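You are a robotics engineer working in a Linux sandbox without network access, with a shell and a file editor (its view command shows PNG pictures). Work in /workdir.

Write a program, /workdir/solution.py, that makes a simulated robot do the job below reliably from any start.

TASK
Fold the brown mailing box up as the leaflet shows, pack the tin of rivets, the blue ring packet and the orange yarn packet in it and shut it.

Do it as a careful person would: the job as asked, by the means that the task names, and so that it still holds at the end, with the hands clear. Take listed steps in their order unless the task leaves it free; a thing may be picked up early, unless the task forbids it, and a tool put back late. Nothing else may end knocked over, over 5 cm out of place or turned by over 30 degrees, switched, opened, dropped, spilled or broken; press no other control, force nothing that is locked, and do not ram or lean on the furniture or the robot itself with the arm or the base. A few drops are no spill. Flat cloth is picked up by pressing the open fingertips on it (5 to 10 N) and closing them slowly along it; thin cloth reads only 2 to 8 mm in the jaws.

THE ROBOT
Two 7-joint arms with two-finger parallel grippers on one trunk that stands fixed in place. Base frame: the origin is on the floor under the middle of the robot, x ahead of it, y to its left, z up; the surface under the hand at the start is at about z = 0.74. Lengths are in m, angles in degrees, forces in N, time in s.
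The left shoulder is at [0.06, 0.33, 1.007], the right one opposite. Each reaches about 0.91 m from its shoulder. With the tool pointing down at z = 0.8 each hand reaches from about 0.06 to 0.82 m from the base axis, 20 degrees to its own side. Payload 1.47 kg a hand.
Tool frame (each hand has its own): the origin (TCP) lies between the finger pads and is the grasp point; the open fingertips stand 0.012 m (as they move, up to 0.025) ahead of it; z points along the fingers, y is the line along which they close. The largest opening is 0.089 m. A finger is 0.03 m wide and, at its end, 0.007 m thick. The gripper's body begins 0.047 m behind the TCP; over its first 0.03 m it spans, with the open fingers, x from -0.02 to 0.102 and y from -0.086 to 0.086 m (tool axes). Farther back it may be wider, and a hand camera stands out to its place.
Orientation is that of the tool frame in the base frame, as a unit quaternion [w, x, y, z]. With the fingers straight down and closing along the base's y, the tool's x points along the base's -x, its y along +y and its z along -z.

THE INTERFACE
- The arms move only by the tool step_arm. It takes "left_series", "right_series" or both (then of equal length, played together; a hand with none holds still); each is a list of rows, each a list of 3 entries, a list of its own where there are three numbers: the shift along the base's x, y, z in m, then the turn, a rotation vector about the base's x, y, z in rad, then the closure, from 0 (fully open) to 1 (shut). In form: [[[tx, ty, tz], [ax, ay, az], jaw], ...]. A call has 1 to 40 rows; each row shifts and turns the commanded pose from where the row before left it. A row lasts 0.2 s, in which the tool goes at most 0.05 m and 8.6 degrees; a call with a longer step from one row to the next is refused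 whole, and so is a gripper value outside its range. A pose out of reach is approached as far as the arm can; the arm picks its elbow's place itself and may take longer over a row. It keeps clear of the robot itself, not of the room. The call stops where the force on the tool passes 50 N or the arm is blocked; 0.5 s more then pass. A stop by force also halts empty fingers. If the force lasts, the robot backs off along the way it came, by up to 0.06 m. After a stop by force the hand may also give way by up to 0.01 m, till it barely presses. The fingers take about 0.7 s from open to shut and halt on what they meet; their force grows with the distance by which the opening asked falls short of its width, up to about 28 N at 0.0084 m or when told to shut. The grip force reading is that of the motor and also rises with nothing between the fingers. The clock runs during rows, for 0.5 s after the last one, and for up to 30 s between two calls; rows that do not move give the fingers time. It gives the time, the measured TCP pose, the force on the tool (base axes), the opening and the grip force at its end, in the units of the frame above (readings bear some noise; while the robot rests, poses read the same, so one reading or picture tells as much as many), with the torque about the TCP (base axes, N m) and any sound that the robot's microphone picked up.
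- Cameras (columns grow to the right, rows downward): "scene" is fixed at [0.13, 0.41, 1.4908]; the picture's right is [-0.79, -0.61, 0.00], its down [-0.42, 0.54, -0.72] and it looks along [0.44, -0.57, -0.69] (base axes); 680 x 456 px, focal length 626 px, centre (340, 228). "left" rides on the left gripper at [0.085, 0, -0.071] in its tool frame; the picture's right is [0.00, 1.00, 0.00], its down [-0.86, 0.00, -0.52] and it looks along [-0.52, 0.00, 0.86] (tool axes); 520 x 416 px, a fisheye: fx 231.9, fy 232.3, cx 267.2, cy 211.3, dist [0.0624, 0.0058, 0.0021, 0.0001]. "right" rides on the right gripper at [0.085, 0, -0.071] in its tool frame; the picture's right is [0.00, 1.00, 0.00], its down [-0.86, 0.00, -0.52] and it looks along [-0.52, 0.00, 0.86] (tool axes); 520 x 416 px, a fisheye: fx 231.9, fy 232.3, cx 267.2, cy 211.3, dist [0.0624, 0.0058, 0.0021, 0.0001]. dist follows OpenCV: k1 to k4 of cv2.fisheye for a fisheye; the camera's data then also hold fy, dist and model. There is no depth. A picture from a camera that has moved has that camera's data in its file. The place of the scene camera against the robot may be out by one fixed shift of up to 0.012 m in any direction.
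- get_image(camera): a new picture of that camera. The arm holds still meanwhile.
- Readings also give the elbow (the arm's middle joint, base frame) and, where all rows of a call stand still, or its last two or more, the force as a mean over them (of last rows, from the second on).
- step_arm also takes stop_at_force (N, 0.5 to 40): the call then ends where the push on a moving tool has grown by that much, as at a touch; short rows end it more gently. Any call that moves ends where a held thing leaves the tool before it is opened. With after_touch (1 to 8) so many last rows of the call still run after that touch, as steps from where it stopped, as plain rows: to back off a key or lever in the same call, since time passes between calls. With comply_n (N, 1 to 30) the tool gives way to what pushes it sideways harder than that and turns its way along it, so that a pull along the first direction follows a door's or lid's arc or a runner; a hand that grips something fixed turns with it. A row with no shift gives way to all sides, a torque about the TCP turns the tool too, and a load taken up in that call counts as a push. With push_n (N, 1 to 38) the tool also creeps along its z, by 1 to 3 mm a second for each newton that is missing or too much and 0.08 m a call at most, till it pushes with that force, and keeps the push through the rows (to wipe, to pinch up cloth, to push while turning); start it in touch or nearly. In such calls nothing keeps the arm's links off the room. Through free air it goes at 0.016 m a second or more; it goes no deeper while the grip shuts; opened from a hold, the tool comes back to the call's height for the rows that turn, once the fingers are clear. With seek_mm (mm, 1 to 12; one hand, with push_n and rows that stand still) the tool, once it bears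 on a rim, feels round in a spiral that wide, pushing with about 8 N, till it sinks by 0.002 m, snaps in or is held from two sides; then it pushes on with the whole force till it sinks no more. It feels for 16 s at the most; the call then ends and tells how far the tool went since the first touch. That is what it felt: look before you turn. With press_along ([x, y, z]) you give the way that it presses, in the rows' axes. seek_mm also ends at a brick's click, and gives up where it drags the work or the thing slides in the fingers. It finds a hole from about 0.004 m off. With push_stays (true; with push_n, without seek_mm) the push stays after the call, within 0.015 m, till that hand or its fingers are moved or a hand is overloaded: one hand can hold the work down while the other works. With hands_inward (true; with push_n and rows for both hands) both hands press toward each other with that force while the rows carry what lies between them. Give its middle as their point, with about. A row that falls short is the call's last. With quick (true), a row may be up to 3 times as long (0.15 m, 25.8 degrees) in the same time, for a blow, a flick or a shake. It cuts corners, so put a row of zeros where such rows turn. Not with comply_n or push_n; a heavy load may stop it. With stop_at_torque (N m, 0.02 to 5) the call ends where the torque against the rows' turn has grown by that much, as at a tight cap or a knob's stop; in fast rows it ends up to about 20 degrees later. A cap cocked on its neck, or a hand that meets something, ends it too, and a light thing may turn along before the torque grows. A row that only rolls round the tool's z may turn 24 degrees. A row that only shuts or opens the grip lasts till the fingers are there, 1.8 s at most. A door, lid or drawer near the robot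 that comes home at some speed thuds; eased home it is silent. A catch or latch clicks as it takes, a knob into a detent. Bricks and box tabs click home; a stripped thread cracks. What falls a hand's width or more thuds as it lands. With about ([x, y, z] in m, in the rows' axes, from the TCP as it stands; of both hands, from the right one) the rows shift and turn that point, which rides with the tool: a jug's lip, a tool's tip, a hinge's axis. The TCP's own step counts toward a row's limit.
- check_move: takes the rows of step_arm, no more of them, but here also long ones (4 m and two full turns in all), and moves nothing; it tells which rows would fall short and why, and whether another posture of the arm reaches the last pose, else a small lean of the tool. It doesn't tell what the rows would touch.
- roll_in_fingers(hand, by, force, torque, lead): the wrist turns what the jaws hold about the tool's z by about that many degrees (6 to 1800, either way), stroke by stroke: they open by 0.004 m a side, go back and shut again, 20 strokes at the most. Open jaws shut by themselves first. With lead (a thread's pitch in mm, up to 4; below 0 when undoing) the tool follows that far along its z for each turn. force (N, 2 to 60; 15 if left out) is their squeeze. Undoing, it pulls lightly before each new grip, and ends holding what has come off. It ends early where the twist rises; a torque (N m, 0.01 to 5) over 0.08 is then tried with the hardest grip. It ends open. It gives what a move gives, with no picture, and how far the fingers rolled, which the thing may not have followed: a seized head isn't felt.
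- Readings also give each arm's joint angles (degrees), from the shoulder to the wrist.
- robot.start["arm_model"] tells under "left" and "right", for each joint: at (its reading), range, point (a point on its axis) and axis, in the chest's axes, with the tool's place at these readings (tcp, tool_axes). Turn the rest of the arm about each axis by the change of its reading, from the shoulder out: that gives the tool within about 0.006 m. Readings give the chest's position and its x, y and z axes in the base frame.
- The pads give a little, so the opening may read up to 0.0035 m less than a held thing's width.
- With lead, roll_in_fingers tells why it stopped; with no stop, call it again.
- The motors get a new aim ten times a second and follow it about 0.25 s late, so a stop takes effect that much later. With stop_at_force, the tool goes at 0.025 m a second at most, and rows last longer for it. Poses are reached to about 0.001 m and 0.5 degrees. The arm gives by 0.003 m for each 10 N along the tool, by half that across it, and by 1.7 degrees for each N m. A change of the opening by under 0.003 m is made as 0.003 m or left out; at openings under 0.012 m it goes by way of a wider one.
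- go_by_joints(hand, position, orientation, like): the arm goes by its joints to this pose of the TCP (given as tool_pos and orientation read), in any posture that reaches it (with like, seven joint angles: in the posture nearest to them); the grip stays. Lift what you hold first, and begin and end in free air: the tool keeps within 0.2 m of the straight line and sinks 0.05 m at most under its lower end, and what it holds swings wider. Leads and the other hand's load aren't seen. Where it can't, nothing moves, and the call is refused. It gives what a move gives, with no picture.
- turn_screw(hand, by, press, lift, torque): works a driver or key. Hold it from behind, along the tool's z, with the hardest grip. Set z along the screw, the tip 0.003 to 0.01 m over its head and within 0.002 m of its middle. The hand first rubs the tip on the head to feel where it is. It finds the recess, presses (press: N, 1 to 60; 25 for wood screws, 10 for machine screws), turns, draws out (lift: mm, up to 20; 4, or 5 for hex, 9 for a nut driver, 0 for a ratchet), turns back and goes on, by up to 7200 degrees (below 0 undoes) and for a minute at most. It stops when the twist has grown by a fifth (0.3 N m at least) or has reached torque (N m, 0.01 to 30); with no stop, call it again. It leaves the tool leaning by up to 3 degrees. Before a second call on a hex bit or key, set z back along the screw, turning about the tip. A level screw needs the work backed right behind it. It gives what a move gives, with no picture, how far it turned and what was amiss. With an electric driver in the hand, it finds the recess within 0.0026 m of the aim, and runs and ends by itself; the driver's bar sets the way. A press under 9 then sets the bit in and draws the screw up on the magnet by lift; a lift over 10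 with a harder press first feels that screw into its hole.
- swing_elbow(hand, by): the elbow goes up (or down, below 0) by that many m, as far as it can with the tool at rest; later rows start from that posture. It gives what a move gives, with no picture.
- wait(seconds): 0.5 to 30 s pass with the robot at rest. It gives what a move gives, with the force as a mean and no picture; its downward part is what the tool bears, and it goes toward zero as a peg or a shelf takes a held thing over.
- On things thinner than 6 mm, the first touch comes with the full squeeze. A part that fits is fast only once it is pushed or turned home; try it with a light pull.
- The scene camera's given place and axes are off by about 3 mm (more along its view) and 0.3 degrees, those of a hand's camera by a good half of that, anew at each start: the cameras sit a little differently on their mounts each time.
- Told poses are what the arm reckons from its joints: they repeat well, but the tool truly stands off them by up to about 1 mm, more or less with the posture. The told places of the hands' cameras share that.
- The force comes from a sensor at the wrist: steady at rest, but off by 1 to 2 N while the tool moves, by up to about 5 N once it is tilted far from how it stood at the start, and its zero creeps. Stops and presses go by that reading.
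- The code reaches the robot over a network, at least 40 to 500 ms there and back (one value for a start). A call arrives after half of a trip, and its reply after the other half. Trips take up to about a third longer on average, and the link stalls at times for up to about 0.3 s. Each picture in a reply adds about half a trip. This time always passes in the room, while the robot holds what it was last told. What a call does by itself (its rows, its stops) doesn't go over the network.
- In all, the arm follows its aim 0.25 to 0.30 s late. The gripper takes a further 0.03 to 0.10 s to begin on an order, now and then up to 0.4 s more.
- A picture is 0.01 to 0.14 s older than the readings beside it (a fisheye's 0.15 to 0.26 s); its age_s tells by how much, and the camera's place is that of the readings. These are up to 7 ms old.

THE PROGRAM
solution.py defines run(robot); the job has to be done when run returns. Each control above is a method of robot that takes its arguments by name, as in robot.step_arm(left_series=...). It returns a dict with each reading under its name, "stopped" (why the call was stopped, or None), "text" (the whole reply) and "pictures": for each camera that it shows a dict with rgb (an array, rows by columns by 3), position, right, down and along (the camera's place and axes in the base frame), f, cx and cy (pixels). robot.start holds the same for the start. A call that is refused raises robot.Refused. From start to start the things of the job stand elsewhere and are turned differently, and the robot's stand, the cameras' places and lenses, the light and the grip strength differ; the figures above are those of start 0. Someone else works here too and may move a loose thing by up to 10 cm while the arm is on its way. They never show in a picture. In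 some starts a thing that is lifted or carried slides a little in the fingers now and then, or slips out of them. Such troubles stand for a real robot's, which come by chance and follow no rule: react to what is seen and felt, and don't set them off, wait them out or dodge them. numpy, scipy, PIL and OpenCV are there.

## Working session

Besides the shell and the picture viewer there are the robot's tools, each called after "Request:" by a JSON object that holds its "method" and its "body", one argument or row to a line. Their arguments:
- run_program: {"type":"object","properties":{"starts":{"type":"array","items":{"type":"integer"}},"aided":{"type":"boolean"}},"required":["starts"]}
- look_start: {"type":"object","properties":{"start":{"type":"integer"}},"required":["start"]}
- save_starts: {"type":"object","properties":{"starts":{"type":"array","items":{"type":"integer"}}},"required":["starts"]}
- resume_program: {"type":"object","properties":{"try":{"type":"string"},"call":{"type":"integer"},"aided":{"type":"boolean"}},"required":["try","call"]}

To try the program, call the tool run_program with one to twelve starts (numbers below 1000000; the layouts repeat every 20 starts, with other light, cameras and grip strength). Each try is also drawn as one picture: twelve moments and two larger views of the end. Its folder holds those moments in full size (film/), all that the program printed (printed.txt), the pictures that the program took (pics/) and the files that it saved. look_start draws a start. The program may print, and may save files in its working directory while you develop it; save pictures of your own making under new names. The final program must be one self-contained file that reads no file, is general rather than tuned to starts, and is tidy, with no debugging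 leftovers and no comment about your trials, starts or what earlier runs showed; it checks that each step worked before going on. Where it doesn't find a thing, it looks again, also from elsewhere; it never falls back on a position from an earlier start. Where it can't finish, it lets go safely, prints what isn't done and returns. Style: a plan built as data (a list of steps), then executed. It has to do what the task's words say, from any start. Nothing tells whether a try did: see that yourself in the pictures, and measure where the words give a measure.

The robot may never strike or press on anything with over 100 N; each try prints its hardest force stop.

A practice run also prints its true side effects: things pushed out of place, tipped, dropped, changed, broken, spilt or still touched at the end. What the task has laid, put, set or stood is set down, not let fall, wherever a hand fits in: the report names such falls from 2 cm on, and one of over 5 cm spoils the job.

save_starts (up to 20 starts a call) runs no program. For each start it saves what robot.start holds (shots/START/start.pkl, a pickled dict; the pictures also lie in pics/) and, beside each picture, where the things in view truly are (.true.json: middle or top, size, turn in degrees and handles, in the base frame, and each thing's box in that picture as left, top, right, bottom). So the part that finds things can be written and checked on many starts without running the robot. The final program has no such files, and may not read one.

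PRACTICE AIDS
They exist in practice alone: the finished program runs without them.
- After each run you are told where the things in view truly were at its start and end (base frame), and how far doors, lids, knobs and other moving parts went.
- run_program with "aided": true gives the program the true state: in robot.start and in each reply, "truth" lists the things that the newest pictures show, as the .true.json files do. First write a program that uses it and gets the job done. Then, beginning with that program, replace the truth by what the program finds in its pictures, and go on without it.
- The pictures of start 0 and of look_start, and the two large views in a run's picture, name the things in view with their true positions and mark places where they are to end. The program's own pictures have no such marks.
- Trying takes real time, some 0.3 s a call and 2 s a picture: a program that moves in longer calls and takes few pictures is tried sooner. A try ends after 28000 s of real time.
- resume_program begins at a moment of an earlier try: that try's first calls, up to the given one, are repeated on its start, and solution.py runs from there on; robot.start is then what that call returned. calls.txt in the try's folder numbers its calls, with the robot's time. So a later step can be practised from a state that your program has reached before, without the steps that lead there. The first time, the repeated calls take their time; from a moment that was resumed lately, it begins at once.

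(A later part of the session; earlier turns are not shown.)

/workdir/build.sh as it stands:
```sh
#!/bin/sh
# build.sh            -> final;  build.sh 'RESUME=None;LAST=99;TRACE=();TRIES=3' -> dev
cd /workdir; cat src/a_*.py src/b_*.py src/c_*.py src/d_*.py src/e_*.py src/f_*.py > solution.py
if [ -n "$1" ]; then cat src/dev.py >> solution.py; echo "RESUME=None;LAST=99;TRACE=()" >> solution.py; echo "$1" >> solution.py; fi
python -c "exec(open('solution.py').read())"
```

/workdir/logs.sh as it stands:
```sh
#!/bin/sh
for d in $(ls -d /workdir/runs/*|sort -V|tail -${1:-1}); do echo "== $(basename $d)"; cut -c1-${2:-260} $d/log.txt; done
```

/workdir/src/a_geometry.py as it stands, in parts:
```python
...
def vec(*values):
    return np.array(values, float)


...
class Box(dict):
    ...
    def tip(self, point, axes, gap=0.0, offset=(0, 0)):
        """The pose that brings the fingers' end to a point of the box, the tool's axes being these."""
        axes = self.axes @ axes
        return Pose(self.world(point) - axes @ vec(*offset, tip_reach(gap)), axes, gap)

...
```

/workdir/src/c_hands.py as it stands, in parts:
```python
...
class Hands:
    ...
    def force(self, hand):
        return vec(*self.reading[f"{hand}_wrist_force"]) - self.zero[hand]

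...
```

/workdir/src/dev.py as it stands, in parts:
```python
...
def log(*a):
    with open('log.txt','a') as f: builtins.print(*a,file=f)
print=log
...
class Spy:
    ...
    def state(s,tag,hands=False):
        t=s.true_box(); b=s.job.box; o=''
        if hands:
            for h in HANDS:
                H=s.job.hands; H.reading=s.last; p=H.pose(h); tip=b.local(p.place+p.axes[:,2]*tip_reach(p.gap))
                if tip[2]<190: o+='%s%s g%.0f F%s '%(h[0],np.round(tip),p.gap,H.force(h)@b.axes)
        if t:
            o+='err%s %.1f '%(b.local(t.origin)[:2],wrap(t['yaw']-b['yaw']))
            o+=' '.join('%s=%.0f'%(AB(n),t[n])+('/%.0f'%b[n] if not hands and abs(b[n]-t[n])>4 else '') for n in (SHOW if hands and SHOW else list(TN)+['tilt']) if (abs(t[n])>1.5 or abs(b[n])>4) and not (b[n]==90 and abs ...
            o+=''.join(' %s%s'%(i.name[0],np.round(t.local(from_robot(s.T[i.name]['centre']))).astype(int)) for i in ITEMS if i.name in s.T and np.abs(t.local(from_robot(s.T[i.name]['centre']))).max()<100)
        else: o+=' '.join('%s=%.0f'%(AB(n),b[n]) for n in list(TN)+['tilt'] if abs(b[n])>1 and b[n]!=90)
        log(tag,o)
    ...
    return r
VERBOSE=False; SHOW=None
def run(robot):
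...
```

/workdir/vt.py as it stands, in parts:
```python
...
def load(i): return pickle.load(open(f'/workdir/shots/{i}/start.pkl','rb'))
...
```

```bash
cd /workdir && ./logs.sh 8 260 | grep -v -e mount -e '^0 find' | sed 's/ j4.*|/ |/'
```

```text
== 051_start0
1 ank within reach @8 t84 [563 -117 177] ag[1.0, 1.0, 1.0] cl96 F5/10 | err[ 2.7 -1. ] 0.0 
2 rate the cameras @41 t111 [560 -117 177] ag[0.99, 1.0, 1.0, 1.0] cl114 F0/0 | err[ 0.4 -0.5] -0.1 
3 up the near side @57 t173 [558 -115 179] ag[1.0] cl22 F29/16 | err[0.3 0.5] 0.0 ns=72
4  up the far side @85 t233 [557 -113 178] ag[1.0] cl25 F30/15 | err[-0.4  0.1] -0.2 ns=72 fs=72
5 in the back ears @113 t293 [558 -113 178] ag[0.99] cl55 F17/1 | err[ 0.8 -0.1] -0.1 ns=68 fs=69 nbe=91/85 fbe=90
6 n the front ears @136 t347 [558 -113 178] ag[1.0] cl71 F1/18 | err[ 0.2 -0.2] -0.1 ns=69 fs=70 nfe=80 ffe=77 nbe=91/85 fbe=90
7 p the front wall @159 t398 [557 -113 178] ag[0.99] cl11 F9/21 | err[0.5 0.3] 0.1 ns=69 fs=69 nfe=80 ffe=77 nbe=91/85 fbe=89 fw=37/44 wt=29/24 iw=6/0
    @201 ['stopped in row 4 (left hand): the held thing left the tool; the commanded pose is now the measured one']
    @212 ['heard: click, click']
8 nd lock its tabs @182 t474 [559 -109 178] ag[1.0] cl35 F26/17 | err[ 0.8 -1.5] -0.1 nbe=89 fbe=89 fw=89
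9 lid within reach @216 t499 [537 -43 179] ag[1.0] cl95 F5/9 | err[ 0.1 -0.8] -0.2 nbe=89 fbe=89 fw=89
10 se the back wall @227 t547 [540 -44 179] ag[1.0] cl70 F15/22 | err[0.6 0.6] -0.3 nbe=90/85 fbe=89 fw=89 tilt=40
11 up the near wing @246 t606 [537 -42 179] ag[1.0] cl5 F26/17 | err[0.1 1.9] -0.0 nbe=90/85 fbe=89 fw=89 nw=95 tilt=39
12  up the far wing @274 t665 [540 -41 178] ag[1.0] cl12 F28/16 | err[0.3 1.9] -0.1 nbe=90/85 fbe=88 fw=89 nw=95 fw=93/98 tilt=39
13 p the lid's flap @302 t717 [538 -40 178] ag[1.0] cl15 F29/15 | err[0.5 2.1] -0.1 nbe=90/85 fbe=88 fw=89 nw=95 fw=93/98 flap=66/59 tilt=39
14 et the tray down @330 t732 [539 -43 178] ag[0.99] cl146 F4/1 | err[ 1.2 -1.1] -0.0 nbe=90/85 fbe=88 fw=89 bw=41 nw=95 fw=93/98 flap=66/59
15 he tin of rivets @337 t767 [540 -44 178] ag[0.99] cl98 F3/1 | err[ 0.9 -0.8] -0.0 nbe=90/85 fbe=88 fw=89 bw=41 nw=95 fw=93/98 flap=66/59 t[-36  23  11]
16 blue ring packet @357 t803 [540 -44 178] ag[0.99] cl97 F1/1 | err[ 0.3 -1.2] -0.3 nbe=90/85 fbe=88 fw=89 bw=41 nw=95 fw=93/98 flap=66/59 t[-35  23  11] b[30 21 11]
      see oran 420 none
      see oran 420 none
      see oran 420 none
      see oran 420 none
Could not pack the orange yarn packet: the orange yarn packet is not to be seen
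      see oran 420 none
      see oran 420 none
      see oran 420 none
      see oran 420 none
Could not pack the orange yarn packet: the orange yarn packet is not to be seen
17 ange yarn packet @377 t841 [540 -44 178] ag[0.99] cl146 F1/1 | err[ 0.5 -1.2] -0.3 nbe=90/85 fbe=88 fw=89 bw=41 nw=95 fw=93/98 flap=66/59 t[-35  23  11] b[30 21 11]
GAVE UP
== 051_start3
1 ank within reach @8 t36 [414 -227 181] ag[0.94] cl70 F5/8 | err[ 1.5 -1.2] 0.4 
2 rate the cameras @19 t59 [414 -227 181] ag[0.98, 0.93, 0.96, 1.0] cl114 F1/0 | err[ 1.6 -1.5] 0.2 
3 up the near side @35 t111 [411 -227 183] ag[1.0] cl22 F28/17 | err[ 1.3 -0.8] 0.5 ns=73
4  up the far side @63 t164 [412 -225 182] ag[1.0] cl25 F30/15 | err[ 0.5 -0.8] 0.2 ns=73 fs=73
5 in the back ears @91 t215 [412 -225 182] ag[0.99] cl55 F18/1 | err[ 1.3 -0.9] 0.5 ns=69 fs=69 nbe=90/83 fbe=89
6 n the front ears @114 t262 [411 -225 182] ag[1.0] cl67 F1/21 | err[ 1.2 -1.3] 0.5 ns=70 fs=70 nfe=78 ffe=79 nbe=90/83 fbe=89
Could not fold up the front wall: the front wall stands at -4 degrees
7 p the front wall @137 t346 [410 -225 181] ag[1.0, 1.0, 0.99] cl12 F11/21 | err[ 1.9 -1. ] 0.6 ns=70 fs=70 nfe=78 ffe=79 nbe=90/83 fbe=89 fw=51 wt=4/17 iw=16/0
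    @201 ['stopped in row 4 (left hand): the held thing left the tool; the commanded pose is now the measured one']
    @203 ['stopped in row 4 (left hand): the held thing left the tool; the commanded pose is now the measured one']
Could not roll the front over and lock its tabs: the tabs did not click into their slots
Could not roll the front over and lock its tabs: the inner wall did not come up to the slots
8 nd lock its tabs @183 t478 [409 -225 181] ag[0.91] cl26 F10/27 | err[ 1.5 11.8] 0.2 ns=74 fs=74 nfe=78 ffe=79 nbe=84 fbe=83/88 fw=52/90 wt=23/17 iw=73/0
GAVE UP
== 051_start4
1 ank within reach @8 t61 [552 -241 184] ag[1.0, 1.0] cl94 F3/6 | err[1.3 0.2] -0.0 
2 rate the cameras @28 t88 [552 -241 184] ag[1.0, 1.0, 1.0, 1.0] cl113 F1/1 | err[0.7 0.1] 0.4 
3 up the near side @44 t145 [549 -240 185] ag[1.0] cl22 F26/17 | err[0.8 0. ] 0.2 ns=74
4  up the far side @72 t202 [548 -238 185] ag[1.0] cl26 F27/15 | err[ 1.3 -0.5] 0.4 ns=74 fs=73
5 in the back ears @100 t260 [549 -238 184] ag[0.99] cl55 F16/1 | err[ 1.9 -0.1] 0.3 ns=70 fs=68/72 nbe=90 fbe=89
    @133 ['left hand out of reach, approached as far as the arm can: row 2 (row 2: the arm is stretched; short by 0.04 m and 0.0 degrees)']
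Could not fold in the front ears: a pose was out of reach
    @149 ['left hand out of reach, approached as far as the arm can: row 2 (row 2: the arm is stretched; short by 0.041 m and 0.0 degrees)']
Could not fold in the front ears: a pose was out of reach
6 n the front ears @123 t305 [548 -238 184] ag[0.99] cl131 F1/21 | err[0.4 0.1] 0.3 ns=70 fs=68/72 nbe=90 fbe=89
GAVE UP
== 051_start7
1 ank within reach @8 t60 [420 -167 177] ag[0.99, 0.99] cl78 F6/11 | err[0.6 1.5] -0.1 
2 rate the cameras @30 t82 [420 -170 177] ag[0.99, 0.99, 1.0, 1.0] cl114 F0/1 | err[ 0.7 -0.5] 0.0 
3 up the near side @46 t136 [418 -168 179] ag[1.0] cl21 F28/20 | err[ 0.9 -0.8] -0.4 ns=73
4  up the far side @74 t186 [418 -167 179] ag[1.0] cl26 F29/15 | err[ 1.1 -1. ] 0.1 ns=73 fs=74
5 in the back ears @102 t238 [419 -167 179] ag[0.99] cl54 F18/1 | err[ 1.7 -1.5] 0.0 ns=69 fs=70 nbe=90/85 fbe=89
6 n the front ears @125 t285 [418 -166 179] ag[1.0] cl69 F1/18 | err[ 1.6 -1.2] 0.1 ns=70 fs=70 nfe=78 ffe=80 nbe=90/85 fbe=89
7 p the front wall @148 t329 [416 -166 179] ag[0.99] cl12 F10/22 | err[ 1.4 -0.5] 0.0 ns=70 fs=70 nfe=78 ffe=80 nbe=90/85 fbe=89 fw=43 wt=6/23 iw=24/0
Could not roll the front over and lock its tabs: the tabs did not click into their slots
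    @224 ['stopped in row 4 (left hand): the held thing left the tool; the commanded pose is now the measured one']
Could not roll the front over and lock its tabs: the tabs did not click into their slots
8 nd lock its tabs @171 t456 [415 -167 179] ag[0.92] cl35 F13/21 | err[ 0.8 -7.5] -0.1 ns=82/73 fs=82/73 nfe=86/76 ffe=86/77 nbe=82 fbe=82/89 fw=73/86 wt=1/23 iw=107/0 bw=-3 lid=3 tilt=8/0
GAVE UP
== 051_start8
1 ank within reach @8 t62 [507 -200 182] ag[0.98, 0.97] cl89 F4/8 | err[2.1 2.5] -0.4 
2 rate the cameras @29 t85 [505 -203 182] ag[0.99, 0.97, 1.0, 1.0] cl114 F0/0 | err[ 0.5 -0.4] 0.0 
3 up the near side @45 t138 [502 -202 184] ag[1.0] cl22 F27/17 | err[ 0.1 -0.7] 0.1 ns=72
4  up the far side @73 t192 [502 -200 183] ag[1.0] cl26 F29/15 | err[0.7 0. ] -0.0 ns=72 fs=72
5 in the back ears @101 t245 [502 -200 183] ag[1.0] cl55 F17/1 | err[ 1.4 -0.6] 0.1 ns=68 fs=68 nbe=90 fbe=90
6 n the front ears @124 t294 [501 -200 183] ag[1.0] cl68 F1/19 | err[0.5 0.1] -0.0 ns=70 fs=69 nfe=77 ffe=78 nbe=90 fbe=90
Could not fold up the front wall: the front wall stands at -1 degrees
7 p the front wall @147 t389 [499 -198 183] ag[1.0, 1.0, 0.98] cl10 F9/21 | err[1.5 0.3] 0.0 ns=68 fs=69 nfe=77 ffe=78 nbe=90 fbe=90 fw=50 wt=10/14 iw=8/0
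    @218 ['stopped in row 4 (left hand): the held thing left the tool; the commanded pose is now the measured one']
    @220 ['stopped in row 4 (left hand): the held thing left the tool; the commanded pose is now the measured one']
Could not roll the front over and lock its tabs: the tabs did not click into their slots
Could not roll the front over and lock its tabs: the inner wall did not come up to the slots
8 nd lock its tabs @199 t529 [499 -197 183] ag[0.92] cl23 F9/20 | err[-3.4 16.6] 0.0 ns=72 fs=72 nfe=77 ffe=78 nbe=87 fbe=89 fw=52/92 wt=28/14 iw=64/0
GAVE UP
== 051_start9
1 ank within reach @8 t36 [413 -41 180] ag[0.99] cl75 F5/10 | err[-0.1  1.8] 0.3 
2 rate the cameras @19 t60 [413 -42 180] ag[0.99, 0.99, 0.98, 1.0] cl114 F0/0 | err[-0.2  0.8] -0.1 
    @48 ['stopped in row 2 (left hand): the force on the tool passed its limit at 50 N (the readings are from after the stop); the commanded pose is now the measured one']
Could not fold up the near side: stopped in row 2 (left hand): the force on the tool passed its limit at 50 N (the readings are from after the stop); the commanded pose is now the measured one
    @67 ['stopped in row 2 (left hand): the force on the tool passed its limit at 50 N (the readings are from after the stop); the commanded pose is now the measured one']
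Could not fold up the near side: stopped in row 2 (left hand): the force on the tool passed its limit at 50 N (the readings are from after the stop); the commanded pose is now the measured one
3 up the near side @35 t112 [418 -42 181] ag[1.0] cl20 F26/10 | err[-5.   0.8] 1.0 
GAVE UP
== 051_start15
1 ank within reach @8 t82 [417 -155 178] ag[1.0, 1.0, 1.0] cl74 F6/13 | err[1.1 0.1] -0.1 
2 rate the cameras @41 t106 [417 -156 178] ag[0.99, 1.0, 1.0, 1.0] cl114 F0/1 | err[ 0.9 -0.8] 0.3 
3 up the near side @57 t161 [417 -155 180] ag[1.0] cl21 F27/17 | err[ 0.5 -1.4] -0.0 ns=72
4  up the far side @85 t216 [417 -154 179] ag[1.0] cl24 F29/15 | err[ 1.2 -1.1] -0.0 ns=72 fs=72
5 in the back ears @113 t270 [417 -153 179] ag[0.98] cl56 F17/1 | err[ 1.1 -0.6] 0.7 ns=68/72 fs=68 nbe=89/83 fbe=89
6 n the front ears @136 t319 [416 -153 179] ag[1.0] cl68 F1/19 | err[ 1.6 -1. ] 0.4 ns=69 fs=69 nfe=78 ffe=79 nbe=89/83 fbe=89
Could not fold up the front wall: the front wall stands at -4 degrees
7 p the front wall @159 t416 [412 -151 179] ag[1.0, 0.99, 0.98] cl13 F12/23 | err[ 1.1 -0.4] 0.2 ns=69 fs=69 nfe=77 ffe=79 nbe=89/83 fbe=88 fw=51 wt=6/15 iw=13/0
    @230 ['stopped in row 4 (left hand): the held thing left the tool; the commanded pose is now the measured one']
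Could not roll the front over and lock its tabs: the tabs did not click into their slots
    @266 ['stopped in row 4 (left hand): the held thing left the tool; the commanded pose is now the measured one']
    @271 ['stopped in row 2 (right hand): the held thing left the tool; the commanded pose is now the measured one']
    @278 ['heard: click, click']
8 nd lock its tabs @211 t554 [416 -151 180] ag[0.83, 1.0] cl35 F28/40 | err[ 1.2 -1.7] 0.7 nbe=89/83 fbe=89 fw=89/85
9 lid within reach @282 t578 [419 -61 180] ag[1.0] cl75 F6/11 | err[ 1.6 -1.6] 0.4 nbe=89/83 fbe=88 fw=89/85
10 se the back wall @293 t622 [420 -62 179] ag[0.98] cl69 F15/23 | err[ 1.  -0.2] 0.6 nbe=88/83 fbe=88 fw=89/85 tilt=40
11 up the near wing @312 t676 [417 -61 180] ag[0.99] cl6 F28/16 | err[ 1.6 -0.2] 0.7 nbe=88/83 fbe=88 fw=89/85 nw=96 tilt=40
12  up the far wing @340 t730 [419 -61 180] ag[0.99] cl11 F28/16 | err[1.7 0.4] 0.4 nbe=88/83 fbe=88 fw=89/85 nw=96 fw=94 tilt=39
13 p the lid's flap @368 t777 [418 -60 180] ag[0.99] cl13 F29/16 | err[1. 1.] 0.3 nbe=88/83 fbe=88 fw=89/85 nw=96 fw=94 flap=64/60 tilt=39
14 et the tray down @396 t791 [418 -63 180] ag[0.99] cl146 F4/1 | err[ 1.4 -1.8] 0.3 nbe=88/83 fbe=88 fw=89/85 bw=41 nw=96 fw=94 flap=64/60
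15 he tin of rivets @403 t823 [418 -63 180] ag[0.99] cl96 F3/1 | err[ 1.3 -2.4] 0.2 nbe=88/83 fbe=88 fw=89/85 bw=41 nw=96 fw=94 flap=64/60 t[-35  25  11]
      see blue 420 [374. 187.] y146 m0.04 err[ 0.5 -6.7] z14 y147 t0
16 blue ring packet @423 t855 [419 -64 180] ag[0.99] cl97 F1/1 | err[ 1.9 -1.9] 0.2 nbe=88/83 fbe=88 fw=89/85 bw=41 nw=96 fw=94 flap=64/60 t[-35  24  11] b[30 22 11]
17 ange yarn packet @443 t887 [419 -64 180] ag[0.99] cl143 F1/2 | err[ 1.2 -2.1] 0.2 nbe=88/83 fbe=88 fw=89/85 bw=41 nw=96 fw=94 flap=64/60 t[-35  25  11] b[31 22 11] o[-10 -32  11]
18 shut the lid @463 t923 [420 -65 179] ag[0.99] cl96 F2/5 | err[ 1.6 -1.2] 0.7 nbe=90/83 fbe=90 fw=89/85 lid=91 nw=96 fw=94 t[-35  24  11] b[30 21 11] o[-10 -33  11]
END @479
== 051_start17
1 ank within reach @8 t70 [502 -234 183] ag[0.95, 0.95] cl85 F5/7 | err[1.6 1.6] -0.4 
2 rate the cameras @30 t98 [500 -236 182] ag[0.98, 0.95, 0.97, 1.0] cl114 F1/1 | err[-0.7 -0.4] -0.1 
3 up the near side @46 t159 [498 -236 184] ag[1.0] cl20 F26/17 | err[-1.2 -0.7] -0.3 ns=73
4  up the far side @74 t218 [498 -233 184] ag[1.0] cl26 F28/15 | err[-1.2 -0.7] -0.3 ns=73 fs=73
5 in the back ears @102 t278 [498 -232 184] ag[0.99] cl54 F15/1 | err[-0.4 -0.4] 0.2 ns=68/73 fs=69 nbe=89/83 fbe=89
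6 n the front ears @125 t332 [497 -233 184] ag[1.0] cl69 F1/19 | err[-0.8 -0.8] 0.3 ns=70 fs=70 nfe=80 ffe=78 nbe=89/83 fbe=89
Could not fold up the front wall: the front wall stands at -0 degrees
7 p the front wall @148 t440 [495 -232 183] ag[0.99, 1.0, 0.98] cl10 F10/22 | err[-0.2 -1. ] 0.0 ns=70 fs=70 nfe=80 ffe=78 nbe=89/83 fbe=89 fw=51 wt=11 iw=8/0
    @219 ['stopped in row 4 (left hand): the held thing left the tool; the commanded pose is now the measured one']
Could not roll the front over and lock its tabs: the tabs did not click into their slots
    @258 ['stopped in row 3 (left hand): the held thing left the tool; the commanded pose is now the measured one']
Could not roll the front over and lock its tabs: the tabs did not click into their slots
8 nd lock its tabs @200 t595 [495 -233 184] ag[0.91] cl35 F11/20 | err[ -3.  -10.1] 0.3 ns=85/73 fs=85/72 nfe=88/78 ffe=88/80 nbe=83 fbe=81/89 fw=78/91 wt=3/15 iw=111/0 bw=-2 lid=2 tilt=7/0
GAVE UP
```

```bash
cd /workdir
./build.sh 'TRIES=2;LAST=8;TRACE=(7,8);SHOW=["near side","front wall","wall top","inner wall","tilt"];RESUME=[("051_start3",7)]'; grep -n "" runs/051_start3/calls.txt | sed -n '137,160p' | cut -c1-150 | head -5; python - <<'E'
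import pickle
m=pickle.load(open('/workdir/runs/051_start3/marks.pkl','rb')); print({k:v['n'] for k,v in m.items()})
E
```

```text
137:137 262.7 s get_image
138:138 264.5 s step_arm
139:139 267.7 s step_arm
140:140 269.3 s step_arm
141:141 272.3 s step_arm
{0: 0, 1: 8, 2: 19, 3: 35, 4: 63, 5: 91, 6: 114, 7: 137, 8: 183}
```

Request:
{"method": "resume_program", "body": {
  "try": "051_start3",
  "call": 137,
  "aided": true
}}

```text
start 3: the program ran to its end; ended at 516 s after 169 calls; force stops 0; side effects: spares box front is still touched; spares box roll is still touched; spares box inner is still touched; picture: runs/052_start3/film.png
truly, at the start (base frame, m): brown mailing box middle [0.424, -0.256, 0.741], turned -177.0 degrees; tin of rivets middle [0.501, 0.041, 0.754], turned -88.0 degrees; brown mailing box inside top [0.424, -0.258, 0.743], turned -177.0 degrees; blue ring packet middle [0.581, 0.045, 0.754], turned -88.0 degrees; orange yarn packet middle [0.659, 0.048, 0.754], turned -88.0 degrees; small picking board middle [0.581, 0.045, 0.743], turned -88.0 degrees; brown mailing box inner wall middle [0.416, -0.106, 0.741], turned to 0.0 degrees (shut 90.0, open 0.0); brown mailing box wall top middle [0.417, -0.131, 0.741], turned to -0.0 degrees (shut 90.0, open 0.0); red club t-shirt middle [0.511, 0.328, 0.77], its own corners (two of the hem, then the upper outer ends) [[0.477, 0.312, 0.747], [0.504, 0.31, 0.741], [0.569, 0.242, 0.741], [0.483, 0.428, 0.741]], the middle of its top edge [0.554, 0.354, 0.741], 21% lying open; brown mailing box left front ear middle [0.517, -0.15, 0.741], turned to -0.0 degrees (shut 90.0, open 0.0); brown mailing box front wall middle [0.418, -0.157, 0.741], turned to -0.0 degrees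 (shut 90.0, open 0.0); brown mailing box right side middle [0.325, -0.262, 0.741], turned to -0.0 degrees (shut 90.0, open 0.0); brown mailing box back wall middle [0.429, -0.356, 0.741], turned to -0.0 degrees (shut 90.0, open 0.0); brown mailing box right front ear middle [0.319, -0.16, 0.741], turned to -0.0 degrees (shut 90.0, open 0.0); brown mailing box right back ear middle [0.33, -0.36, 0.741], turned to 0.0 degrees (shut 90.0, open 0.0); brown mailing box left side middle [0.523, -0.251, 0.741], turned to -0.0 degrees (shut 90.0, open 0.0)
truly, at the end (base frame, m): brown mailing box middle [0.409, -0.212, 0.753], turned -179.0 degrees; tin of rivets middle [0.501, 0.041, 0.754], turned -88.0 degrees; brown mailing box inside top [0.409, -0.214, 0.754], turned -179.0 degrees; blue ring packet middle [0.581, 0.045, 0.754], turned -88.0 degrees; orange yarn packet middle [0.659, 0.048, 0.754], turned -88.0 degrees; brown mailing box inner wall middle [0.408, -0.154, 0.807], turned to 107.4 degrees (shut 90.0, open 0.0); brown mailing box front wall middle [0.408, -0.134, 0.785], turned to 77.8 degrees (shut 90.0, open 0.0); brown mailing box wall top middle [0.408, -0.132, 0.81], turned to 5.2 degrees (shut 90.0, open 0.0); brown mailing box right front ear middle [0.358, -0.142, 0.787], turned to 87.6 degrees (shut 90.0, open 0.0); brown mailing box left front ear middle [0.459, -0.141, 0.787], turned to 87.6 degrees (shut 90.0, open 0.0); brown mailing box left back ear middle [0.463, -0.29, 0.768], turned to 83.6 degrees (shut 90.0, open 0.0); brown mailing box right back ear middle [0.356, -0.293, 0.768], turned to 79.5 degrees (shut 90.0, open 0.0); brown mailing box right side middle [0.33, -0.216, 0.775], turned to 84.1 degrees (shut 90.0, open 0.0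); brown mailing box left side middle [0.488, -0.214, 0.775], turned to 84.1 degrees (shut 90.0, open 0.0); brown mailing box back wall middle [0.41, -0.311, 0.742], turned to 5.0 degrees (shut 90.0, open 0.0); brown mailing box lid middle [0.411, -0.405, 0.742], turned to 2.1 degrees (shut 90.0, open 0.0)
truly, parts that move: brown mailing box inner wall turns from 90 (shut) to 0 (open) degrees: 0 at the start, 0 to 121.7 on the way, 107.4 at the end; brown mailing box wall top turns from 90 (shut) to 0 (open) degrees: -0 at the start, -0.4 to 71.2 on the way, 5.2 at the end; brown mailing box left front ear turns from 90 (shut) to 0 (open) degrees: -0 at the start, -0 to 137.7 on the way, 87.6 at the end; brown mailing box front wall turns from 90 (shut) to 0 (open) degrees: -0 at the start, -0.1 to 92.8 on the way, 77.8 at the end; brown mailing box right side turns from 90 (shut) to 0 (open) degrees: -0 at the start, -0 to 125 on the way, 84.1 at the end; brown mailing box back wall turns from 90 (shut) to 0 (open) degrees: -0 at the start, -0.9 to 5 on the way, 5 at the end; brown mailing box right front ear turns from 90 (shut) to 0 (open) degrees: -0 at the start, -0 to 135.9 on the way, 87.6 at the end; brown mailing box right back ear turns from 90 (shut) to 0 (open) degrees: 0 at the start, 0 to 152.8 on the way, 79.5 at the end
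```

```bash
cd /workdir; cat > tr.sh <<'E'
#!/bin/sh
# tr.sh RUN FROM TO : compact trace
awk -v a=$2 -v b=$3 '{n=$1; sub("@","",n); if ($1 !~ /^@/ || (n+0>=a && n+0<=b)) print}' /workdir/runs/$1/log.txt | sed -e 's/\.\([] ]\)/\1/g' -e 's/  */ /g' -e 's/\[ /[/g' -e 's/ \]/]/g' | cut -c1-${4:-170}
E
chmod +x tr.sh; ./tr.sh 052_start3 146 215 | sed -e 's/r\[[^]]*\] g[0-9]* /r/' | head -90
```

```text
 @146 rF[3.3 0.1 23.8] err[1.2 -1.3] 0.3 ns=70
 @147 l[0 -148 63] g62 F[0.1 -0.5 0.1] rF[3.2 0 23.7] err[1.2 -1.3] 0.5 ns=70
 @148 l[0 -147 11] g62 F[0.2 -0.2 0.1] rF[3.4 0.3 23.8] err[1.2 -1.3] 0.5 ns=70
 @149 l[0 -147 4] g63 F[0.5 -0.7 3.5] rF[3 0.4 23.4] err[1.2 -1.3] 0.5 ns=70
 @150 l[-1 -139 4] g65 F[2.2 -9.3 7.3] rF[2.9 0.6 22.9] err[1.2 -1.3] 0.3 ns=70
 @151 l[-0 -140 5] g64 F[-1.6 -5.4 0] rF[0.7 3 19.3] err[1.2 -1.3] 0.3 ns=70
 @152 l[-1 -139 14] g64 F[-0.5 -6.4 0.4] rF[-0.7 4.1 17.8] err[1.2 -1.3] 0.3 ns=70 fw=3 wt=3 iw=3
 @153 l[-1 -138 22] g64 F[0.1 -6.9 0.6] rF[2.7 5.6 23.3] err[1.2 -1.3] 0.3 ns=70 fw=6 wt=6 iw=5
 @154 l[-1 -143 38] g64 F[-0.2 -7.4 0.9] rF[2.2 5.7 22.8] err[1.2 -1.3] 0.3 ns=70 fw=5 wt=7 iw=6
 @155 l[-3 -139 39] g66 F[1 -16 3.5] rF[1.7 7.3 22.2] err[0.2 0.7] 0.3 ns=70 wt=11 iw=12
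 @156 l[-0 -115 60] g62 F[0.1 -0.2 0] rF[1.7 6.7 22.5] err[0.2 -0.3] 0.3 ns=70 iw=14
 @157 l[-1 -93 78] g62 F[-0.2 -0.3 -0.2] rF[1.3 5.8 22] err[0.2 -0.3] 0.3 ns=70 iw=14
 @158 l[-0 -59 84] g62 F[-0.1 -0.2 -0.1] rF[1.5 5.7 22.7] err[0.2 -0.3] 0.2 ns=70 iw=14
 @159 l[-0 -39 86] g62 F[-0.4 0 -0.3] rF[1.3 5.5 22.3] err[0.2 -0.3] 0.2 ns=70 iw=14
 @160 l[-1 -25 85] g62 F[1.2 -6.9 2.4] rF[1.6 8 22.5] err[0.2 -0.3] 0.2 ns=70 iw=14
 @161 l[-1 -25 85] g62 F[1.1 -7 2.1] rF[1.1 8.2 21.1] err[0.2 -0.3] 0.3 ns=70 iw=14
 @162 l[0 -59 88] g62 F[-0.1 -0.1 -0.4] rF[1 5.8 21.3] err[0.2 -0.3] 0.3 ns=70 iw=14
 @163 l[0 -89 84] g62 F[-0.2 -0.3 0.1] rF[0.7 5.6 20.7] err[0.2 -0.3] 0.3 ns=70 iw=14
 @164 l[-0 -133 76] g62 F[0.2 0.1 -0.1] rF[0.9 5.6 21.4] err[0.2 -0.3] 0.3 ns=70 iw=14
 @165 l[0 -134 126] g62 F[-0.1 -0.1 -0.2] rF[0.7 5.2 21.2] err[0.2 -0.3] 0.3 ns=70 iw=14
 @166 err[2.1 -2.4] 0.3 ns=70 fw=0 wt=-0 iw=14
 @167 err[2.1 -2.4] 0.3 ns=70 fw=0 wt=-0 iw=14
Could not fold up the front wall: the front wall stands at -3 degrees
 @170 err[1.5 -1.3] 0.6 ns=70 wt=-0 iw=14
 @171 err[1.5 -1.3] 0.6 ns=70 wt=-0 iw=14
 @172 err[1.5 -1.3] 0.6 ns=70 wt=-0 iw=14
 @173 err[1.5 -1.3] 0.6 ns=70 wt=-0 iw=14
 @176 err[1.6 -1.1] 0.6 ns=70 wt=-0 iw=14
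 @177 err[1.6 -1.1] 0.6 ns=70 wt=-0 iw=14
 @178 rF[0.3 -0.1 -0.1] err[1.6 -1.1] 0.6 ns=70 wt=-0 iw=14
 @179 rF[0.7 0.2 2.5] err[1.6 -1.1] 0.6 ns=70 wt=-0 iw=14
 @180 rF[0.7 0.3 6.4] err[1.6 -1.1] 0.4 ns=70 wt=-0 iw=14
 @181 rF[5.4 1.3 18.4] err[1.6 -1.1] 0.4 ns=70 wt=-0 iw=14
 @182 rF[2.2 -0.3 17.3] err[1.6 -1.1] 0.4 ns=70 wt=-0 iw=14
 @183 rF[1.9 -2 20.2] err[1.6 -1.1] 0.4 ns=70 wt=-0 iw=14
 @184 rF[1.1 -0.9 19.5] err[1.6 -1.1] 0.4 ns=70 wt=-0 iw=14
 @185 l[0 -147 62] g62 F[0.1 0.1 0] rF[1 -1 19.7] err[1.6 -1.1] 0.4 ns=70 wt=-0 iw=14
 @186 l[-0 -148 11] g62 F[0.1 -0 -0.4] rF[0.9 -1 19.6] err[1.6 -1.1] 0.4 ns=70 wt=-0 iw=14
 @187 l[-0 -147 4] g63 F[1.6 -1 4.1] rF[0.9 -1 19.4] err[1.6 -1.1] 0.4 ns=70 wt=-0 iw=14
 @188 l[-1 -138 4] g64 F[0.7 -6.4 5.9] rF[0.9 -0.7 19.3] err[0.6 -1.1] 0.4 ns=70 wt=-0 iw=14
 @189 l[-1 -138 6] g64 F[-1.4 -5.6 1.1] rF[0.8 3.2 18.8] err[0.6 -1.1] 0.4 ns=70 wt=1 iw=15
 @190 l[-1 -135 14] g63 F[-0.1 -4.6 0.7] rF[2.1 4.7 19.8] err[0.6 -1.1] 0.4 ns=70 wt=5 iw=22
 @191 l[-1 -132 23] g63 F[-1.2 -3.6 1] rF[1.3 5.8 19.1] err[0.6 -1.1] 0.4 ns=70 fw=4 wt=7 iw=25
 @192 l[-1 -135 39] g63 F[0.2 -1 0] rF[-0 4.1 18.4] err[0.6 -1.1] 0.6 ns=70 fw=6 wt=5 iw=22
 @193 l[-0 -129 40] g63 F[-0 -1.4 -0.3] rF[-0.3 3.9 18.3] err[0.6 -1.1] 0.6 ns=70 fw=8 wt=7 iw=24
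 @194 l[0 -116 60] g62 F[0.6 -1 -1.1] rF[-0.2 3.7 17.6] err[0.6 -1.1] 0.6 ns=70 fw=21 wt=9 iw=27
 @195 l[0 -93 78] g63 F[0.5 -1.8 -0.7] rF[-0.3 3.8 18.5] err[0.6 -1.1] 0.6 ns=70 fw=42 wt=9 iw=28
 @196 l[0 -60 85] g63 F[0.2 -1.8 0.4] rF[-0.2 3.9 18.4] err[0.6 -1.1] 0.6 ns=70 fw=67 wt=9 iw=28
 @197 l[0 -40 86] g63 F[-0.3 -1.6 0.6] rF[-0 3.7 18.3] err[0.6 -1.1] 0.6 ns=70 fw=82 wt=8 iw=26
 @198 l[-1 -26 85] g62 F[2 -8.5 4] rF[-0.1 6.5 19] err[0.6 -1.1] 0.6 ns=70 fw=93 wt=8 iw=26
 @199 l[-1 -26 85] g62 F[1.1 -7.7 2.7] rF[0.1 6.5 19] err[0.6 -1.1] 0.6 ns=70 fw=93 wt=8 iw=26
 @200 l[0 -60 88] g62 F[-0.1 -0.6 0.3] rF[-0.8 4 18.5] err[0.6 -1.1] 0.6 ns=70 fw=73 wt=4 iw=20
 @201 l[0 -89 84] g62 F[0 0.1 0.9] rF[-0.6 4 17.9] err[0.6 -1.1] 0.6 ns=70 fw=54 wt=3 iw=17
 @202 l[1 -134 75] g62 F[-0.2 -0.3 0.1] rF[-0.4 4 18.3] err[0.6 -1.1] 0.6 ns=70 fw=51 wt=2 iw=17
 @203 l[0 -134 126] g62 F[0 0.4 0] rF[-0.7 3.7 18] err[0.6 -1.1] 0.6 ns=70 fw=51 wt=2 iw=17
 @204 err[2.6 -2.1] 0.4 ns=70 fw=51 wt=2 iw=17
 @205 err[2.6 -2.1] 0.4 ns=70 fw=51 wt=2 iw=17
7 p the front wall @137 t366 [410 -223 181] ag[1.0, 1.0, 0.99] cl10 F17/24 j4 96/136 j5 41/36 j6 3/22 j7 58/99 | err[2 -0.7] 0.4 ns=70 fs=70 nfe=78 ffe=79 nbe=90/83 fbe=8
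 @208 err[2 -0.7] 0.4 ns=70 fw=51 wt=2 iw=17
 @209 err[2 -0.7] 0.4 ns=70 fw=51 wt=2 iw=17
 @210 l[0 -163 110] g0 F[-0.4 0 0.3] rF[-0.1 0.2 -0.2] err[2 -0.7] 0.4 ns=70 fw=51 wt=2 iw=17
 @211 l[0 -163 110] g0 F[-0 -0.4 -0.2] rF[-0.1 0.1 0] err[2 -0.7] 0.4 ns=70 fw=51 wt=2 iw=17
 @212 l[0 -163 110] g0 F[0.1 -0 0.1] rF[0.4 -0.4 4] err[2 -0.7] 0.4 ns=74 fw=51 wt=2 iw=17
 @213 l[0 -163 110] g0 F[-0.1 -0.1 -0.1] rF[1.9 0.4 12.4] err[2 -0.7] 0.4 ns=92 fw=48 wt=2 iw=17
 @214 l[0 -163 111] g0 F[-0.2 -0.3 0.1] rF[0.9 1.5 15.2] err[2 -0.7] 0.6 ns=92 fw=48 wt=2 iw=17
 @215 l[0 -163 111] g0 F[-0.3 -0.2 -0.2] rF[0.4 0.7 16.3] err[2 -0.7] 0.6 ns=92 fw=48 wt=2 iw=17
Could not roll the front over and lock its tabs: the tabs did not click into their slots
Could not roll the front over and lock its tabs: the tabs did not click into their slots
8 nd lock its tabs @207 t516 [409 -223 181] ag[0.91] cl35 F10/28 j4 86/136 j5 19/33 j6 16/25 j7 143/109 | err[-0.1 -11.3] -0.2 ns=84/73 fs=84/72 nfe=88/75 ffe=88/78 nbe=8
GAVE UP
```

```bash
cd /workdir && ./tr.sh 052_start3 216 262 | grep '^ @' | sed -e 's/r\[[^]]*\] g[0-9]* /r/' -e 's/err\[\([^ ]*\) \([^]]*\)\] [-0-9.]*/e\2/'
```

```text
 @216 l[0 -163 111] g0 F[-0.2 -0.2 0.1] rF[0.4 0.7 16.5] e-0.7 ns=92 fw=48 wt=2 iw=17
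 @217 l[-0 -163 51] g0 F[-0.2 0.1 0.1] rF[0.1 0.3 16.5] e-0.7 ns=92 fw=48 wt=2 iw=17
 @218 l[0 -136 58] g0 F[0.1 -0.1 0] rF[-0.4 0.5 15.4] e-0.7 ns=92 fw=50 wt=2 iw=17
 @219 l[-0 -109 68] g0 F[-0.2 -0.9 -0.1] rF[-0.3 0.5 15.8] e-0.7 ns=92 fw=72 wt=2 iw=17
 @220 l[0 -80 66] g0 F[0.4 -4.2 1.3] rF[-0.4 1.1 15.6] e-0.7 ns=92 fw=90 wt=11 iw=28
 @221 l[-0 -57 60] g0 F[-0.5 -2.3 2.9] rF[-0.2 1.1 16.6] e-0.7 ns=92 fw=91 wt=36 iw=37
 @222 l[-0 -40 53] g0 F[-0.3 -2 5.2] rF[-0.1 1 16.9] e-0.7 ns=92 fw=91 wt=63 iw=32
 @223 l[1 -23 46] g0 F[-0.1 -0.6 3.2] rF[-0.4 0.9 16.5] e-0.7 ns=92 fw=90 wt=69 iw=35
 @224 l[1 -19 39] g0 F[0.3 -0.3 3.5] rF[-0.5 0.9 16.1] e-0.7 ns=92 fw=90 wt=70 iw=42
 @225 l[1 -21 32] g0 F[-1.1 1.3 3.3] rF[-0.2 0.9 16.6] e-0.7 ns=92 fw=90 wt=71 iw=52
 @226 l[1 -28 23] g0 F[-0.6 1.2 3.1] rF[-0.5 0.8 16] e-0.7 ns=92 fw=90 wt=71 iw=67
 @227 l[1 -36 17] g0 F[0.1 2 2.5] rF[-0.3 0.8 16.4] e-0.7 ns=92 fw=90 wt=71 iw=81
 @228 l[0 -37 16] g0 F[0.6 1.3 1.3] rF[-0.3 0.6 16.2] e-0.7 ns=92 fw=90 wt=71 iw=84
 @229 l[1 -26 26] g0 F[-0.5 0.4 1.9] rF[-0.4 0.4 15.9] e-0.7 ns=92 fw=88 wt=65 iw=70
 @230 l[1 -20 41] g0 F[0.1 -0.2 0.3] rF[-0.5 0.4 16.1] e-0.7 ns=92 fw=52 wt=40 iw=47
 @231 l[0 -28 58] g0 F[-0 -0.3 0] rF[-0.5 0.5 15.8] e-0.7 ns=92 fw=52 wt=40 iw=47
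 @232 l[1 -53 76] g0 F[0.1 -0.1 0.3] rF[-0.5 0.7 15.9] e-0.7 ns=92 fw=52 wt=40 iw=47
 @233 l[1 -73 90] g0 F[0.3 -0.1 -0.2] rF[-0.5 0.7 15.7] e-0.7 ns=92 fw=52 wt=40 iw=47
 @234 l[1 -108 110] g0 F[0.1 -0.1 0.5] rF[-0.7 0.7 15.3] e-0.7 ns=92 fw=52 wt=40 iw=47
 @235 l[0 -80 114] g86 F[0.4 -0.1 0.1] rF[-0.6 0.4 16] e-0.7 ns=92 fw=52 wt=40 iw=47
 @236 l[-0 -81 53] g86 F[0.2 0.1 0.5] rF[-1 0.1 15.5] e-0.7 ns=92 fw=51 wt=40 iw=47
 @237 l[1 -63 54] g78 F[0.1 -1 -0.2] rF[-0.9 0.3 15.5] e-0.7 ns=92 fw=62 wt=40 iw=47
 @238 l[-0 -51 52] g62 F[0.1 -2.3 1] rF[-0.9 0.4 15.3] e-0.7 ns=92 fw=88 wt=40 iw=46
 @239 l[0 -54 43] g51 F[0.5 -1.4 1.7] rF[-0.9 0.6 15.4] e-0.7 ns=92 fw=90 wt=43 iw=49
 @240 l[0 -56 31] g46 F[-1.6 -1.4 2] rF[-0.7 0.5 15.5] e-0.7 ns=92 fw=90 wt=52 iw=60
 @241 ['stopped in row 4 (left hand): the held thing left the tool; the commanded pose is now the measured one']
 @241 l[-0 -60 21] g37 F[-0.8 -1.1 1] rF[1.3 0.1 7.2] e-0.7 ns=91 fw=90 wt=62 iw=71
 @242 l[-0 -60 20] g37 F[-0.1 0.8 1.8] rF[-1.7 -0.7 20.3] e-0.7 ns=92 fw=89 wt=63 iw=73
 @243 ['stopped in row 4 (left hand): the held thing left the tool; the commanded pose is now the measured one']
 @243 l[0 -67 13] g26 F[0 0.9 1.1] rF[1.3 0.2 5.1] e-1.7 ns=91 fw=87 wt=67 iw=88
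 @244 l[0 -66 13] g27 F[-0.7 -0.1 0.6] rF[-2.5 -0.6 19.2] e-1.7 ns=92 fw=87 wt=67 iw=87
 @245 l[0 -70 11] g19 F[1.1 -3.4 3.9] rF[-2.6 -0.3 18.8] e-1.7 ns=92 fw=89 wt=66 iw=101
 @246 l[0 -74 9] g10 F[-1.7 -2.1 0.3] rF[-2.3 -0.2 19.3] e-1.7 ns=92 fw=90 wt=66 iw=112
 @247 l[0 -74 9] g10 F[-0.5 -3.4 1.3] rF[-2.2 -0 19.3] e-0.7 ns=92 fw=90 wt=67 iw=113
 @248 l[0 -73 9] g9 F[0.3 -0.4 0.1] rF[-0 -0.2 -0.1] e0.3 ns=91 fw=90 wt=67 iw=113
 @249 l[0 -72 9] g9 F[0.5 -0.1 1.6] rF[-0 -0.1 -0.3] e0.3 ns=91 fw=90 wt=67 iw=113
 @250 l[0 -72 9] g45 F[-0 -0.5 0.3] rF[-0.2 -0.2 -0.2] e-10.8 ns=86 fw=81 wt=45 iw=76
 @251 l[0 -73 80] g46 F[-0.2 -0.3 -0.3] rF[-0 -0.2 -0.1] e-21.4 ns=84 fw=78 wt=40 iw=72 tilt=12
 @252 l[0 -70 71] g42 F[0 0 0] rF[-0.1 -0.1 -0.2] e-13.5 ns=84 fw=81 wt=16 iw=99 tilt=8
 @253 l[-1 -70 57] g42 F[0.3 -0.3 -0.2] rF[-0.1 -0.1 -0.2] e-13.3 ns=84 fw=81 wt=14 iw=101 tilt=7
 @254 l[-0 -70 31] g42 F[-0.3 0.1 0.5] rF[-0.1 -0.1 -0.2] e-12 ns=85 fw=82 wt=14 iw=104 tilt=5
 @255 l[-0 -70 34] g62 F[-0.5 -0.2 0.4] rF[-0 -0.1 -0.1] e2.2 ns=74 fw=56 wt=28 iw=65
 @256 e2.3 ns=74 fw=52 wt=28 iw=65
 @257 e2.3 ns=74 fw=52 wt=28 iw=65
 @258 e2.3 ns=74 fw=52 wt=28 iw=65
 @259 e2.3 ns=74 fw=52 wt=28 iw=65
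 @262 e2.3 ns=74 fw=52 wt=28 iw=65
```

```bash
cd /workdir && for r in 051_start9 051_start15 051_start0 051_start4; do echo == $r; grep -E '^[0-9]+ ' runs/$r/log.txt | sed -e 's/ @[0-9]* t[0-9]*//' -e 's/ag\[[^]]*\]//' -e 's/|.*//' | cut -c1-110; done; sed -n '36,49p' runs/051_start9/calls.txt; ls runs/051_start9 runs/051_start9/pics | head -30
```

```text
== 051_start9
0 find the blank [401 -52 178]  cl138 F0/0 j4 119/94 j5 28/2 j6 62/63 j7 162/168 
1 ank within reach [413 -41 180]  cl75 F5/10 j4 111/127 j5 13/3 j6 35/23 j7 31/23 
2 rate the cameras [413 -42 180]  cl114 F0/0 j4 126/132 j5 5/8 j6 65/65 j7 119/110 
3 up the near side [418 -42 181]  cl20 F26/10 j4 126/132 j5 36/31 j6 12/22 j7 113/159 
== 051_start15
0 find the blank [417 -177 148]  cl234 F0/1 j4 121/114 j5 18/26 j6 63/62 j7 151/142 
1 ank within reach [417 -155 178]  cl74 F6/13 j4 75/127 j5 17/3 j6 43/22 j7 48/23 
2 rate the cameras [417 -156 178]  cl114 F0/1 j4 109/138 j5 1/9 j6 66/67 j7 133/92 
3 up the near side [417 -155 180]  cl21 F27/17 j4 109/138 j5 28/28 j6 16/2 j7 124/142 
4  up the far side [417 -154 179]  cl24 F29/15 j4 109/96 j5 28/13 j6 16/38 j7 126/106 
5 in the back ears [417 -153 179]  cl56 F17/1 j4 110/118 j5 28/13 j6 17/26 j7 124/115 
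6 n the front ears [416 -153 179]  cl68 F1/19 j4 83/137 j5 2/56 j6 32/29 j7 148/94 
7 p the front wall [412 -151 179]  cl13 F12/23 j4 110/137 j5 65/58 j6 15/28 j7 50/95 
8 nd lock its tabs [416 -151 180]  cl35 F28/40 j4 101/138 j5 38/12 j6 17/25 j7 134/111 
9 lid within reach [419 -61 180]  cl75 F6/11 j4 85/134 j5 4/15 j6 34/24 j7 46/30 
10 se the back wall [420 -62 179]  cl69 F15/23 j4 95/132 j5 43/53 j6 22/30 j7 141/90 
11 up the near wing [417 -61 180]  cl6 F28/16 j4 81/132 j5 9/44 j6 32/-3 j7 141/133 
12  up the far wing [419 -61 180]  cl11 F28/16 j4 82/103 j5 10/21 j6 33/37 j7 142/97 
13 p the lid's flap [418 -60 180]  cl13 F29/16 j4 84/132 j5 6/44 j6 32/30 j7 145/43 
14 et the tray down [418 -63 180]  cl146 F4/1 j4 112/132 j5 14/13 j6 30/63 j7 131/29 
15 he tin of rivets [418 -63 180]  cl96 F3/1 j4 93/132 j5 6/12 j6 25/62 j7 71/28 
16 blue ring packet [419 -64 180]  cl97 F1/1 j4 104/132 j5 12/12 j6 24/62 j7 82/28 
17 ange yarn packet [419 -64 180]  cl143 F1/2 j4 108/132 j5 13/12 j6 24/62 j7 143/27 
18 shut the lid [420 -65 179]  cl96 F2/5 j4 122/128 j5 51/19 j6 21/32 j7 98/123 
== 051_start0
0 find the blank [572 -114 158]  cl262 F1/0 j4 119/119 j5 32/30 j6 63/63 j7 136/138 
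1 ank within reach [563 -117 177]  cl96 F5/10 j4 71/110 j5 13/3 j6 40/29 j7 33/16 
2 rate the cameras [560 -117 177]  cl114 F0/0 j4 84/109 j5 7/1 j6 72/66 j7 116/104 
3 up the near side [558 -115 179]  cl22 F29/16 j4 85/109 j5 31/39 j6 32/11 j7 110/153 
4  up the far side [557 -113 178]  cl25 F30/15 j4 85/42 j5 30/15 j6 32/55 j7 112/104 
5 in the back ears [558 -113 178]  cl55 F17/1 j4 87/79 j5 30/11 j6 33/29 j7 111/109 
6 n the front ears [558 -113 178]  cl71 F1/18 j4 39/109 j5 7/48 j6 38/37 j7 126/89 
7 p the front wall [557 -113 178]  cl11 F9/21 j4 86/109 j5 38/49 j6 33/37 j7 32/89 
8 nd lock its tabs [559 -109 178]  cl35 F26/17 j4 76/108 j5 22/12 j6 33/37 j7 112/106 
9 lid within reach [537 -43 179]  cl95 F5/9 j4 70/110 j5 8/10 j6 34/32 j7 29/20 
10 se the back wall [540 -44 179]  cl70 F15/22 j4 72/109 j5 34/48 j6 33/37 j7 129/83 
11 up the near wing [537 -42 179]  cl5 F26/17 j4 52/109 j5 13/22 j6 44/1 j7 131/120 
12  up the far wing [540 -41 178]  cl12 F28/16 j4 54/65 j5 13/26 j6 46/49 j7 132/88 
13 p the lid's flap [538 -40 178]  cl15 F29/15 j4 62/109 j5 12/34 j6 42/36 j7 132/29 
14 et the tray down [539 -43 178]  cl146 F4/1 j4 90/109 j5 16/0 j6 40/61 j7 119/22 
15 he tin of rivets [540 -44 178]  cl98 F3/1 j4 66/109 j5 7/0 j6 40/61 j7 70/22 
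16 blue ring packet [540 -44 178]  cl97 F1/1 j4 86/109 j5 9/0 j6 39/61 j7 62/22 
17 ange yarn packet [540 -44 178]  cl146 F1/1 j4 101/101 j5 3/10 j6 61/63 j7 34/29 
== 051_start4
0 find the blank [669 -262 188]  cl274 F1/0 j4 121/121 j5 10/20 j6 63/63 j7 158/148 
1 ank within reach [552 -241 184]  cl94 F3/6 j4 54/73 j5 30/7 j6 30/32 j7 58/17 
2 rate the cameras [552 -241 184]  cl113 F1/1 j4 62/110 j5 22/1 j6 80/66 j7 138/98 
3 up the near side [549 -240 185]  cl22 F26/17 j4 62/110 j5 12/14 j6 32/1 j7 134/104 
4  up the far side [548 -238 185]  cl26 F27/15 j4 64/46 j5 12/12 j6 33/50 j7 136/88 
5 in the back ears [549 -238 184]  cl55 F16/1 j4 66/81 j5 13/12 j6 34/29 j7 135/87 
6 n the front ears [548 -238 184]  cl131 F1/21 j4 22/111 j5 9/43 j6 79/46 j7 132/70 
36 62.3 s step_arm
37 65.5 s step_arm
38 67.2 s step_arm
39 70.3 s step_arm
40 71.4 s step_arm
41 72.4 s step_arm
42 73.5 s step_arm
43 74.3 s step_arm
44 75.2 s step_arm
45 76.5 s step_arm
46 79.6 s step_arm
47 81.1 s step_arm
48 82.3 s step_arm
49 84.2 s step_arm
runs/051_start9:
calib.pkl
calls.txt
film
film.png
log.txt
looks.pkl
marks.pkl
pics
printed.txt
sights.pkl
solution.py

runs/051_start9/pics:
000_left.json
000_left.png
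000_right.json
000_right.png
000_scene.json
000_scene.png
009_left.json
009_left.png
010_right.json
010_right.png
023_left.json
023_left.png
024_right.json
024_right.png
028_left.json
028_left.png
```

```bash
cd /workdir && python - <<'E'
import re
s=open('src/dev.py').read()
s=s.replace("if tip[2]<190: o+='%s%s g%.0f F%s '%(h[0],np.round(tip),p.gap,H.force(h)@b.axes)",
"if tip[2]<190: o+='%s%s g%.0f F%s '%(h[0],np.round(tip),p.gap,H.force(h)@b.axes)+(str(vec(*s.last[h+'_joint angles'])) if h in JOINTS else '')")
s=s.replace("VERBOSE=False; SHOW=None","VERBOSE=False; SHOW=None; JOINTS=()")
open('src/dev.py','w').write(s)
E
./build.sh 'TRIES=1;LAST=3;TRACE=(3,);SPLIT=False;JOINTS=("left",);SHOW=["near side"];RESUME=[("051_start9",3)]'
python - <<'E'
import json,glob
for k in range(20):
    T={}
    for f in glob.glob('/workdir/shots/%d/pics/*.true.json'%k):
        d=json.load(open(f)); d=d if isinstance(d,list) else d.get('things',d)
        for t in d: T[t['name']]=t
    l=T.get('box folding leaflet'); b=T.get('brown mailing box'); p=T.get('small picking board')
    print(k,l and ([round(v*1000) for v in l['centre'][:2]],round(l['yaw'])),b and [round(v*1000) for v in b['centre'][:2]],p and ([round(v*1000) for v in p['centre'][:2]],round(p['yaw'])))
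print(l)
E
```

```text
0 None [569, -113] ([638, 215], -38)
1 None [467, -189] ([459, 168], 139)
2 None [471, -219] ([421, 128], -112)
3 None [424, -256] ([581, 45], -88)
4 None [665, -262] ([569, 93], -40)
5 None [414, -255] ([456, 66], -116)
6 None [542, -166] ([565, 233], 73)
7 None [410, -202] ([454, 160], 36)
8 None [619, -349] ([567, 71], 95)
9 ([702, -88], -94) [402, -54] ([444, 278], -78)
10 None [481, -214] ([470, 141], 78)
11 None [524, -74] None
12 None [461, -75] None
13 None [576, -316] ([586, 129], 145)
14 None [496, -154] None
15 None [416, -178] ([376, 179], 146)
16 None [503, -243] None
17 None [561, -275] ([531, 104], -8)
18 None [623, -187] ([535, 120], 77)
19 None [511, -177] ([634, 124], -97)
None
```

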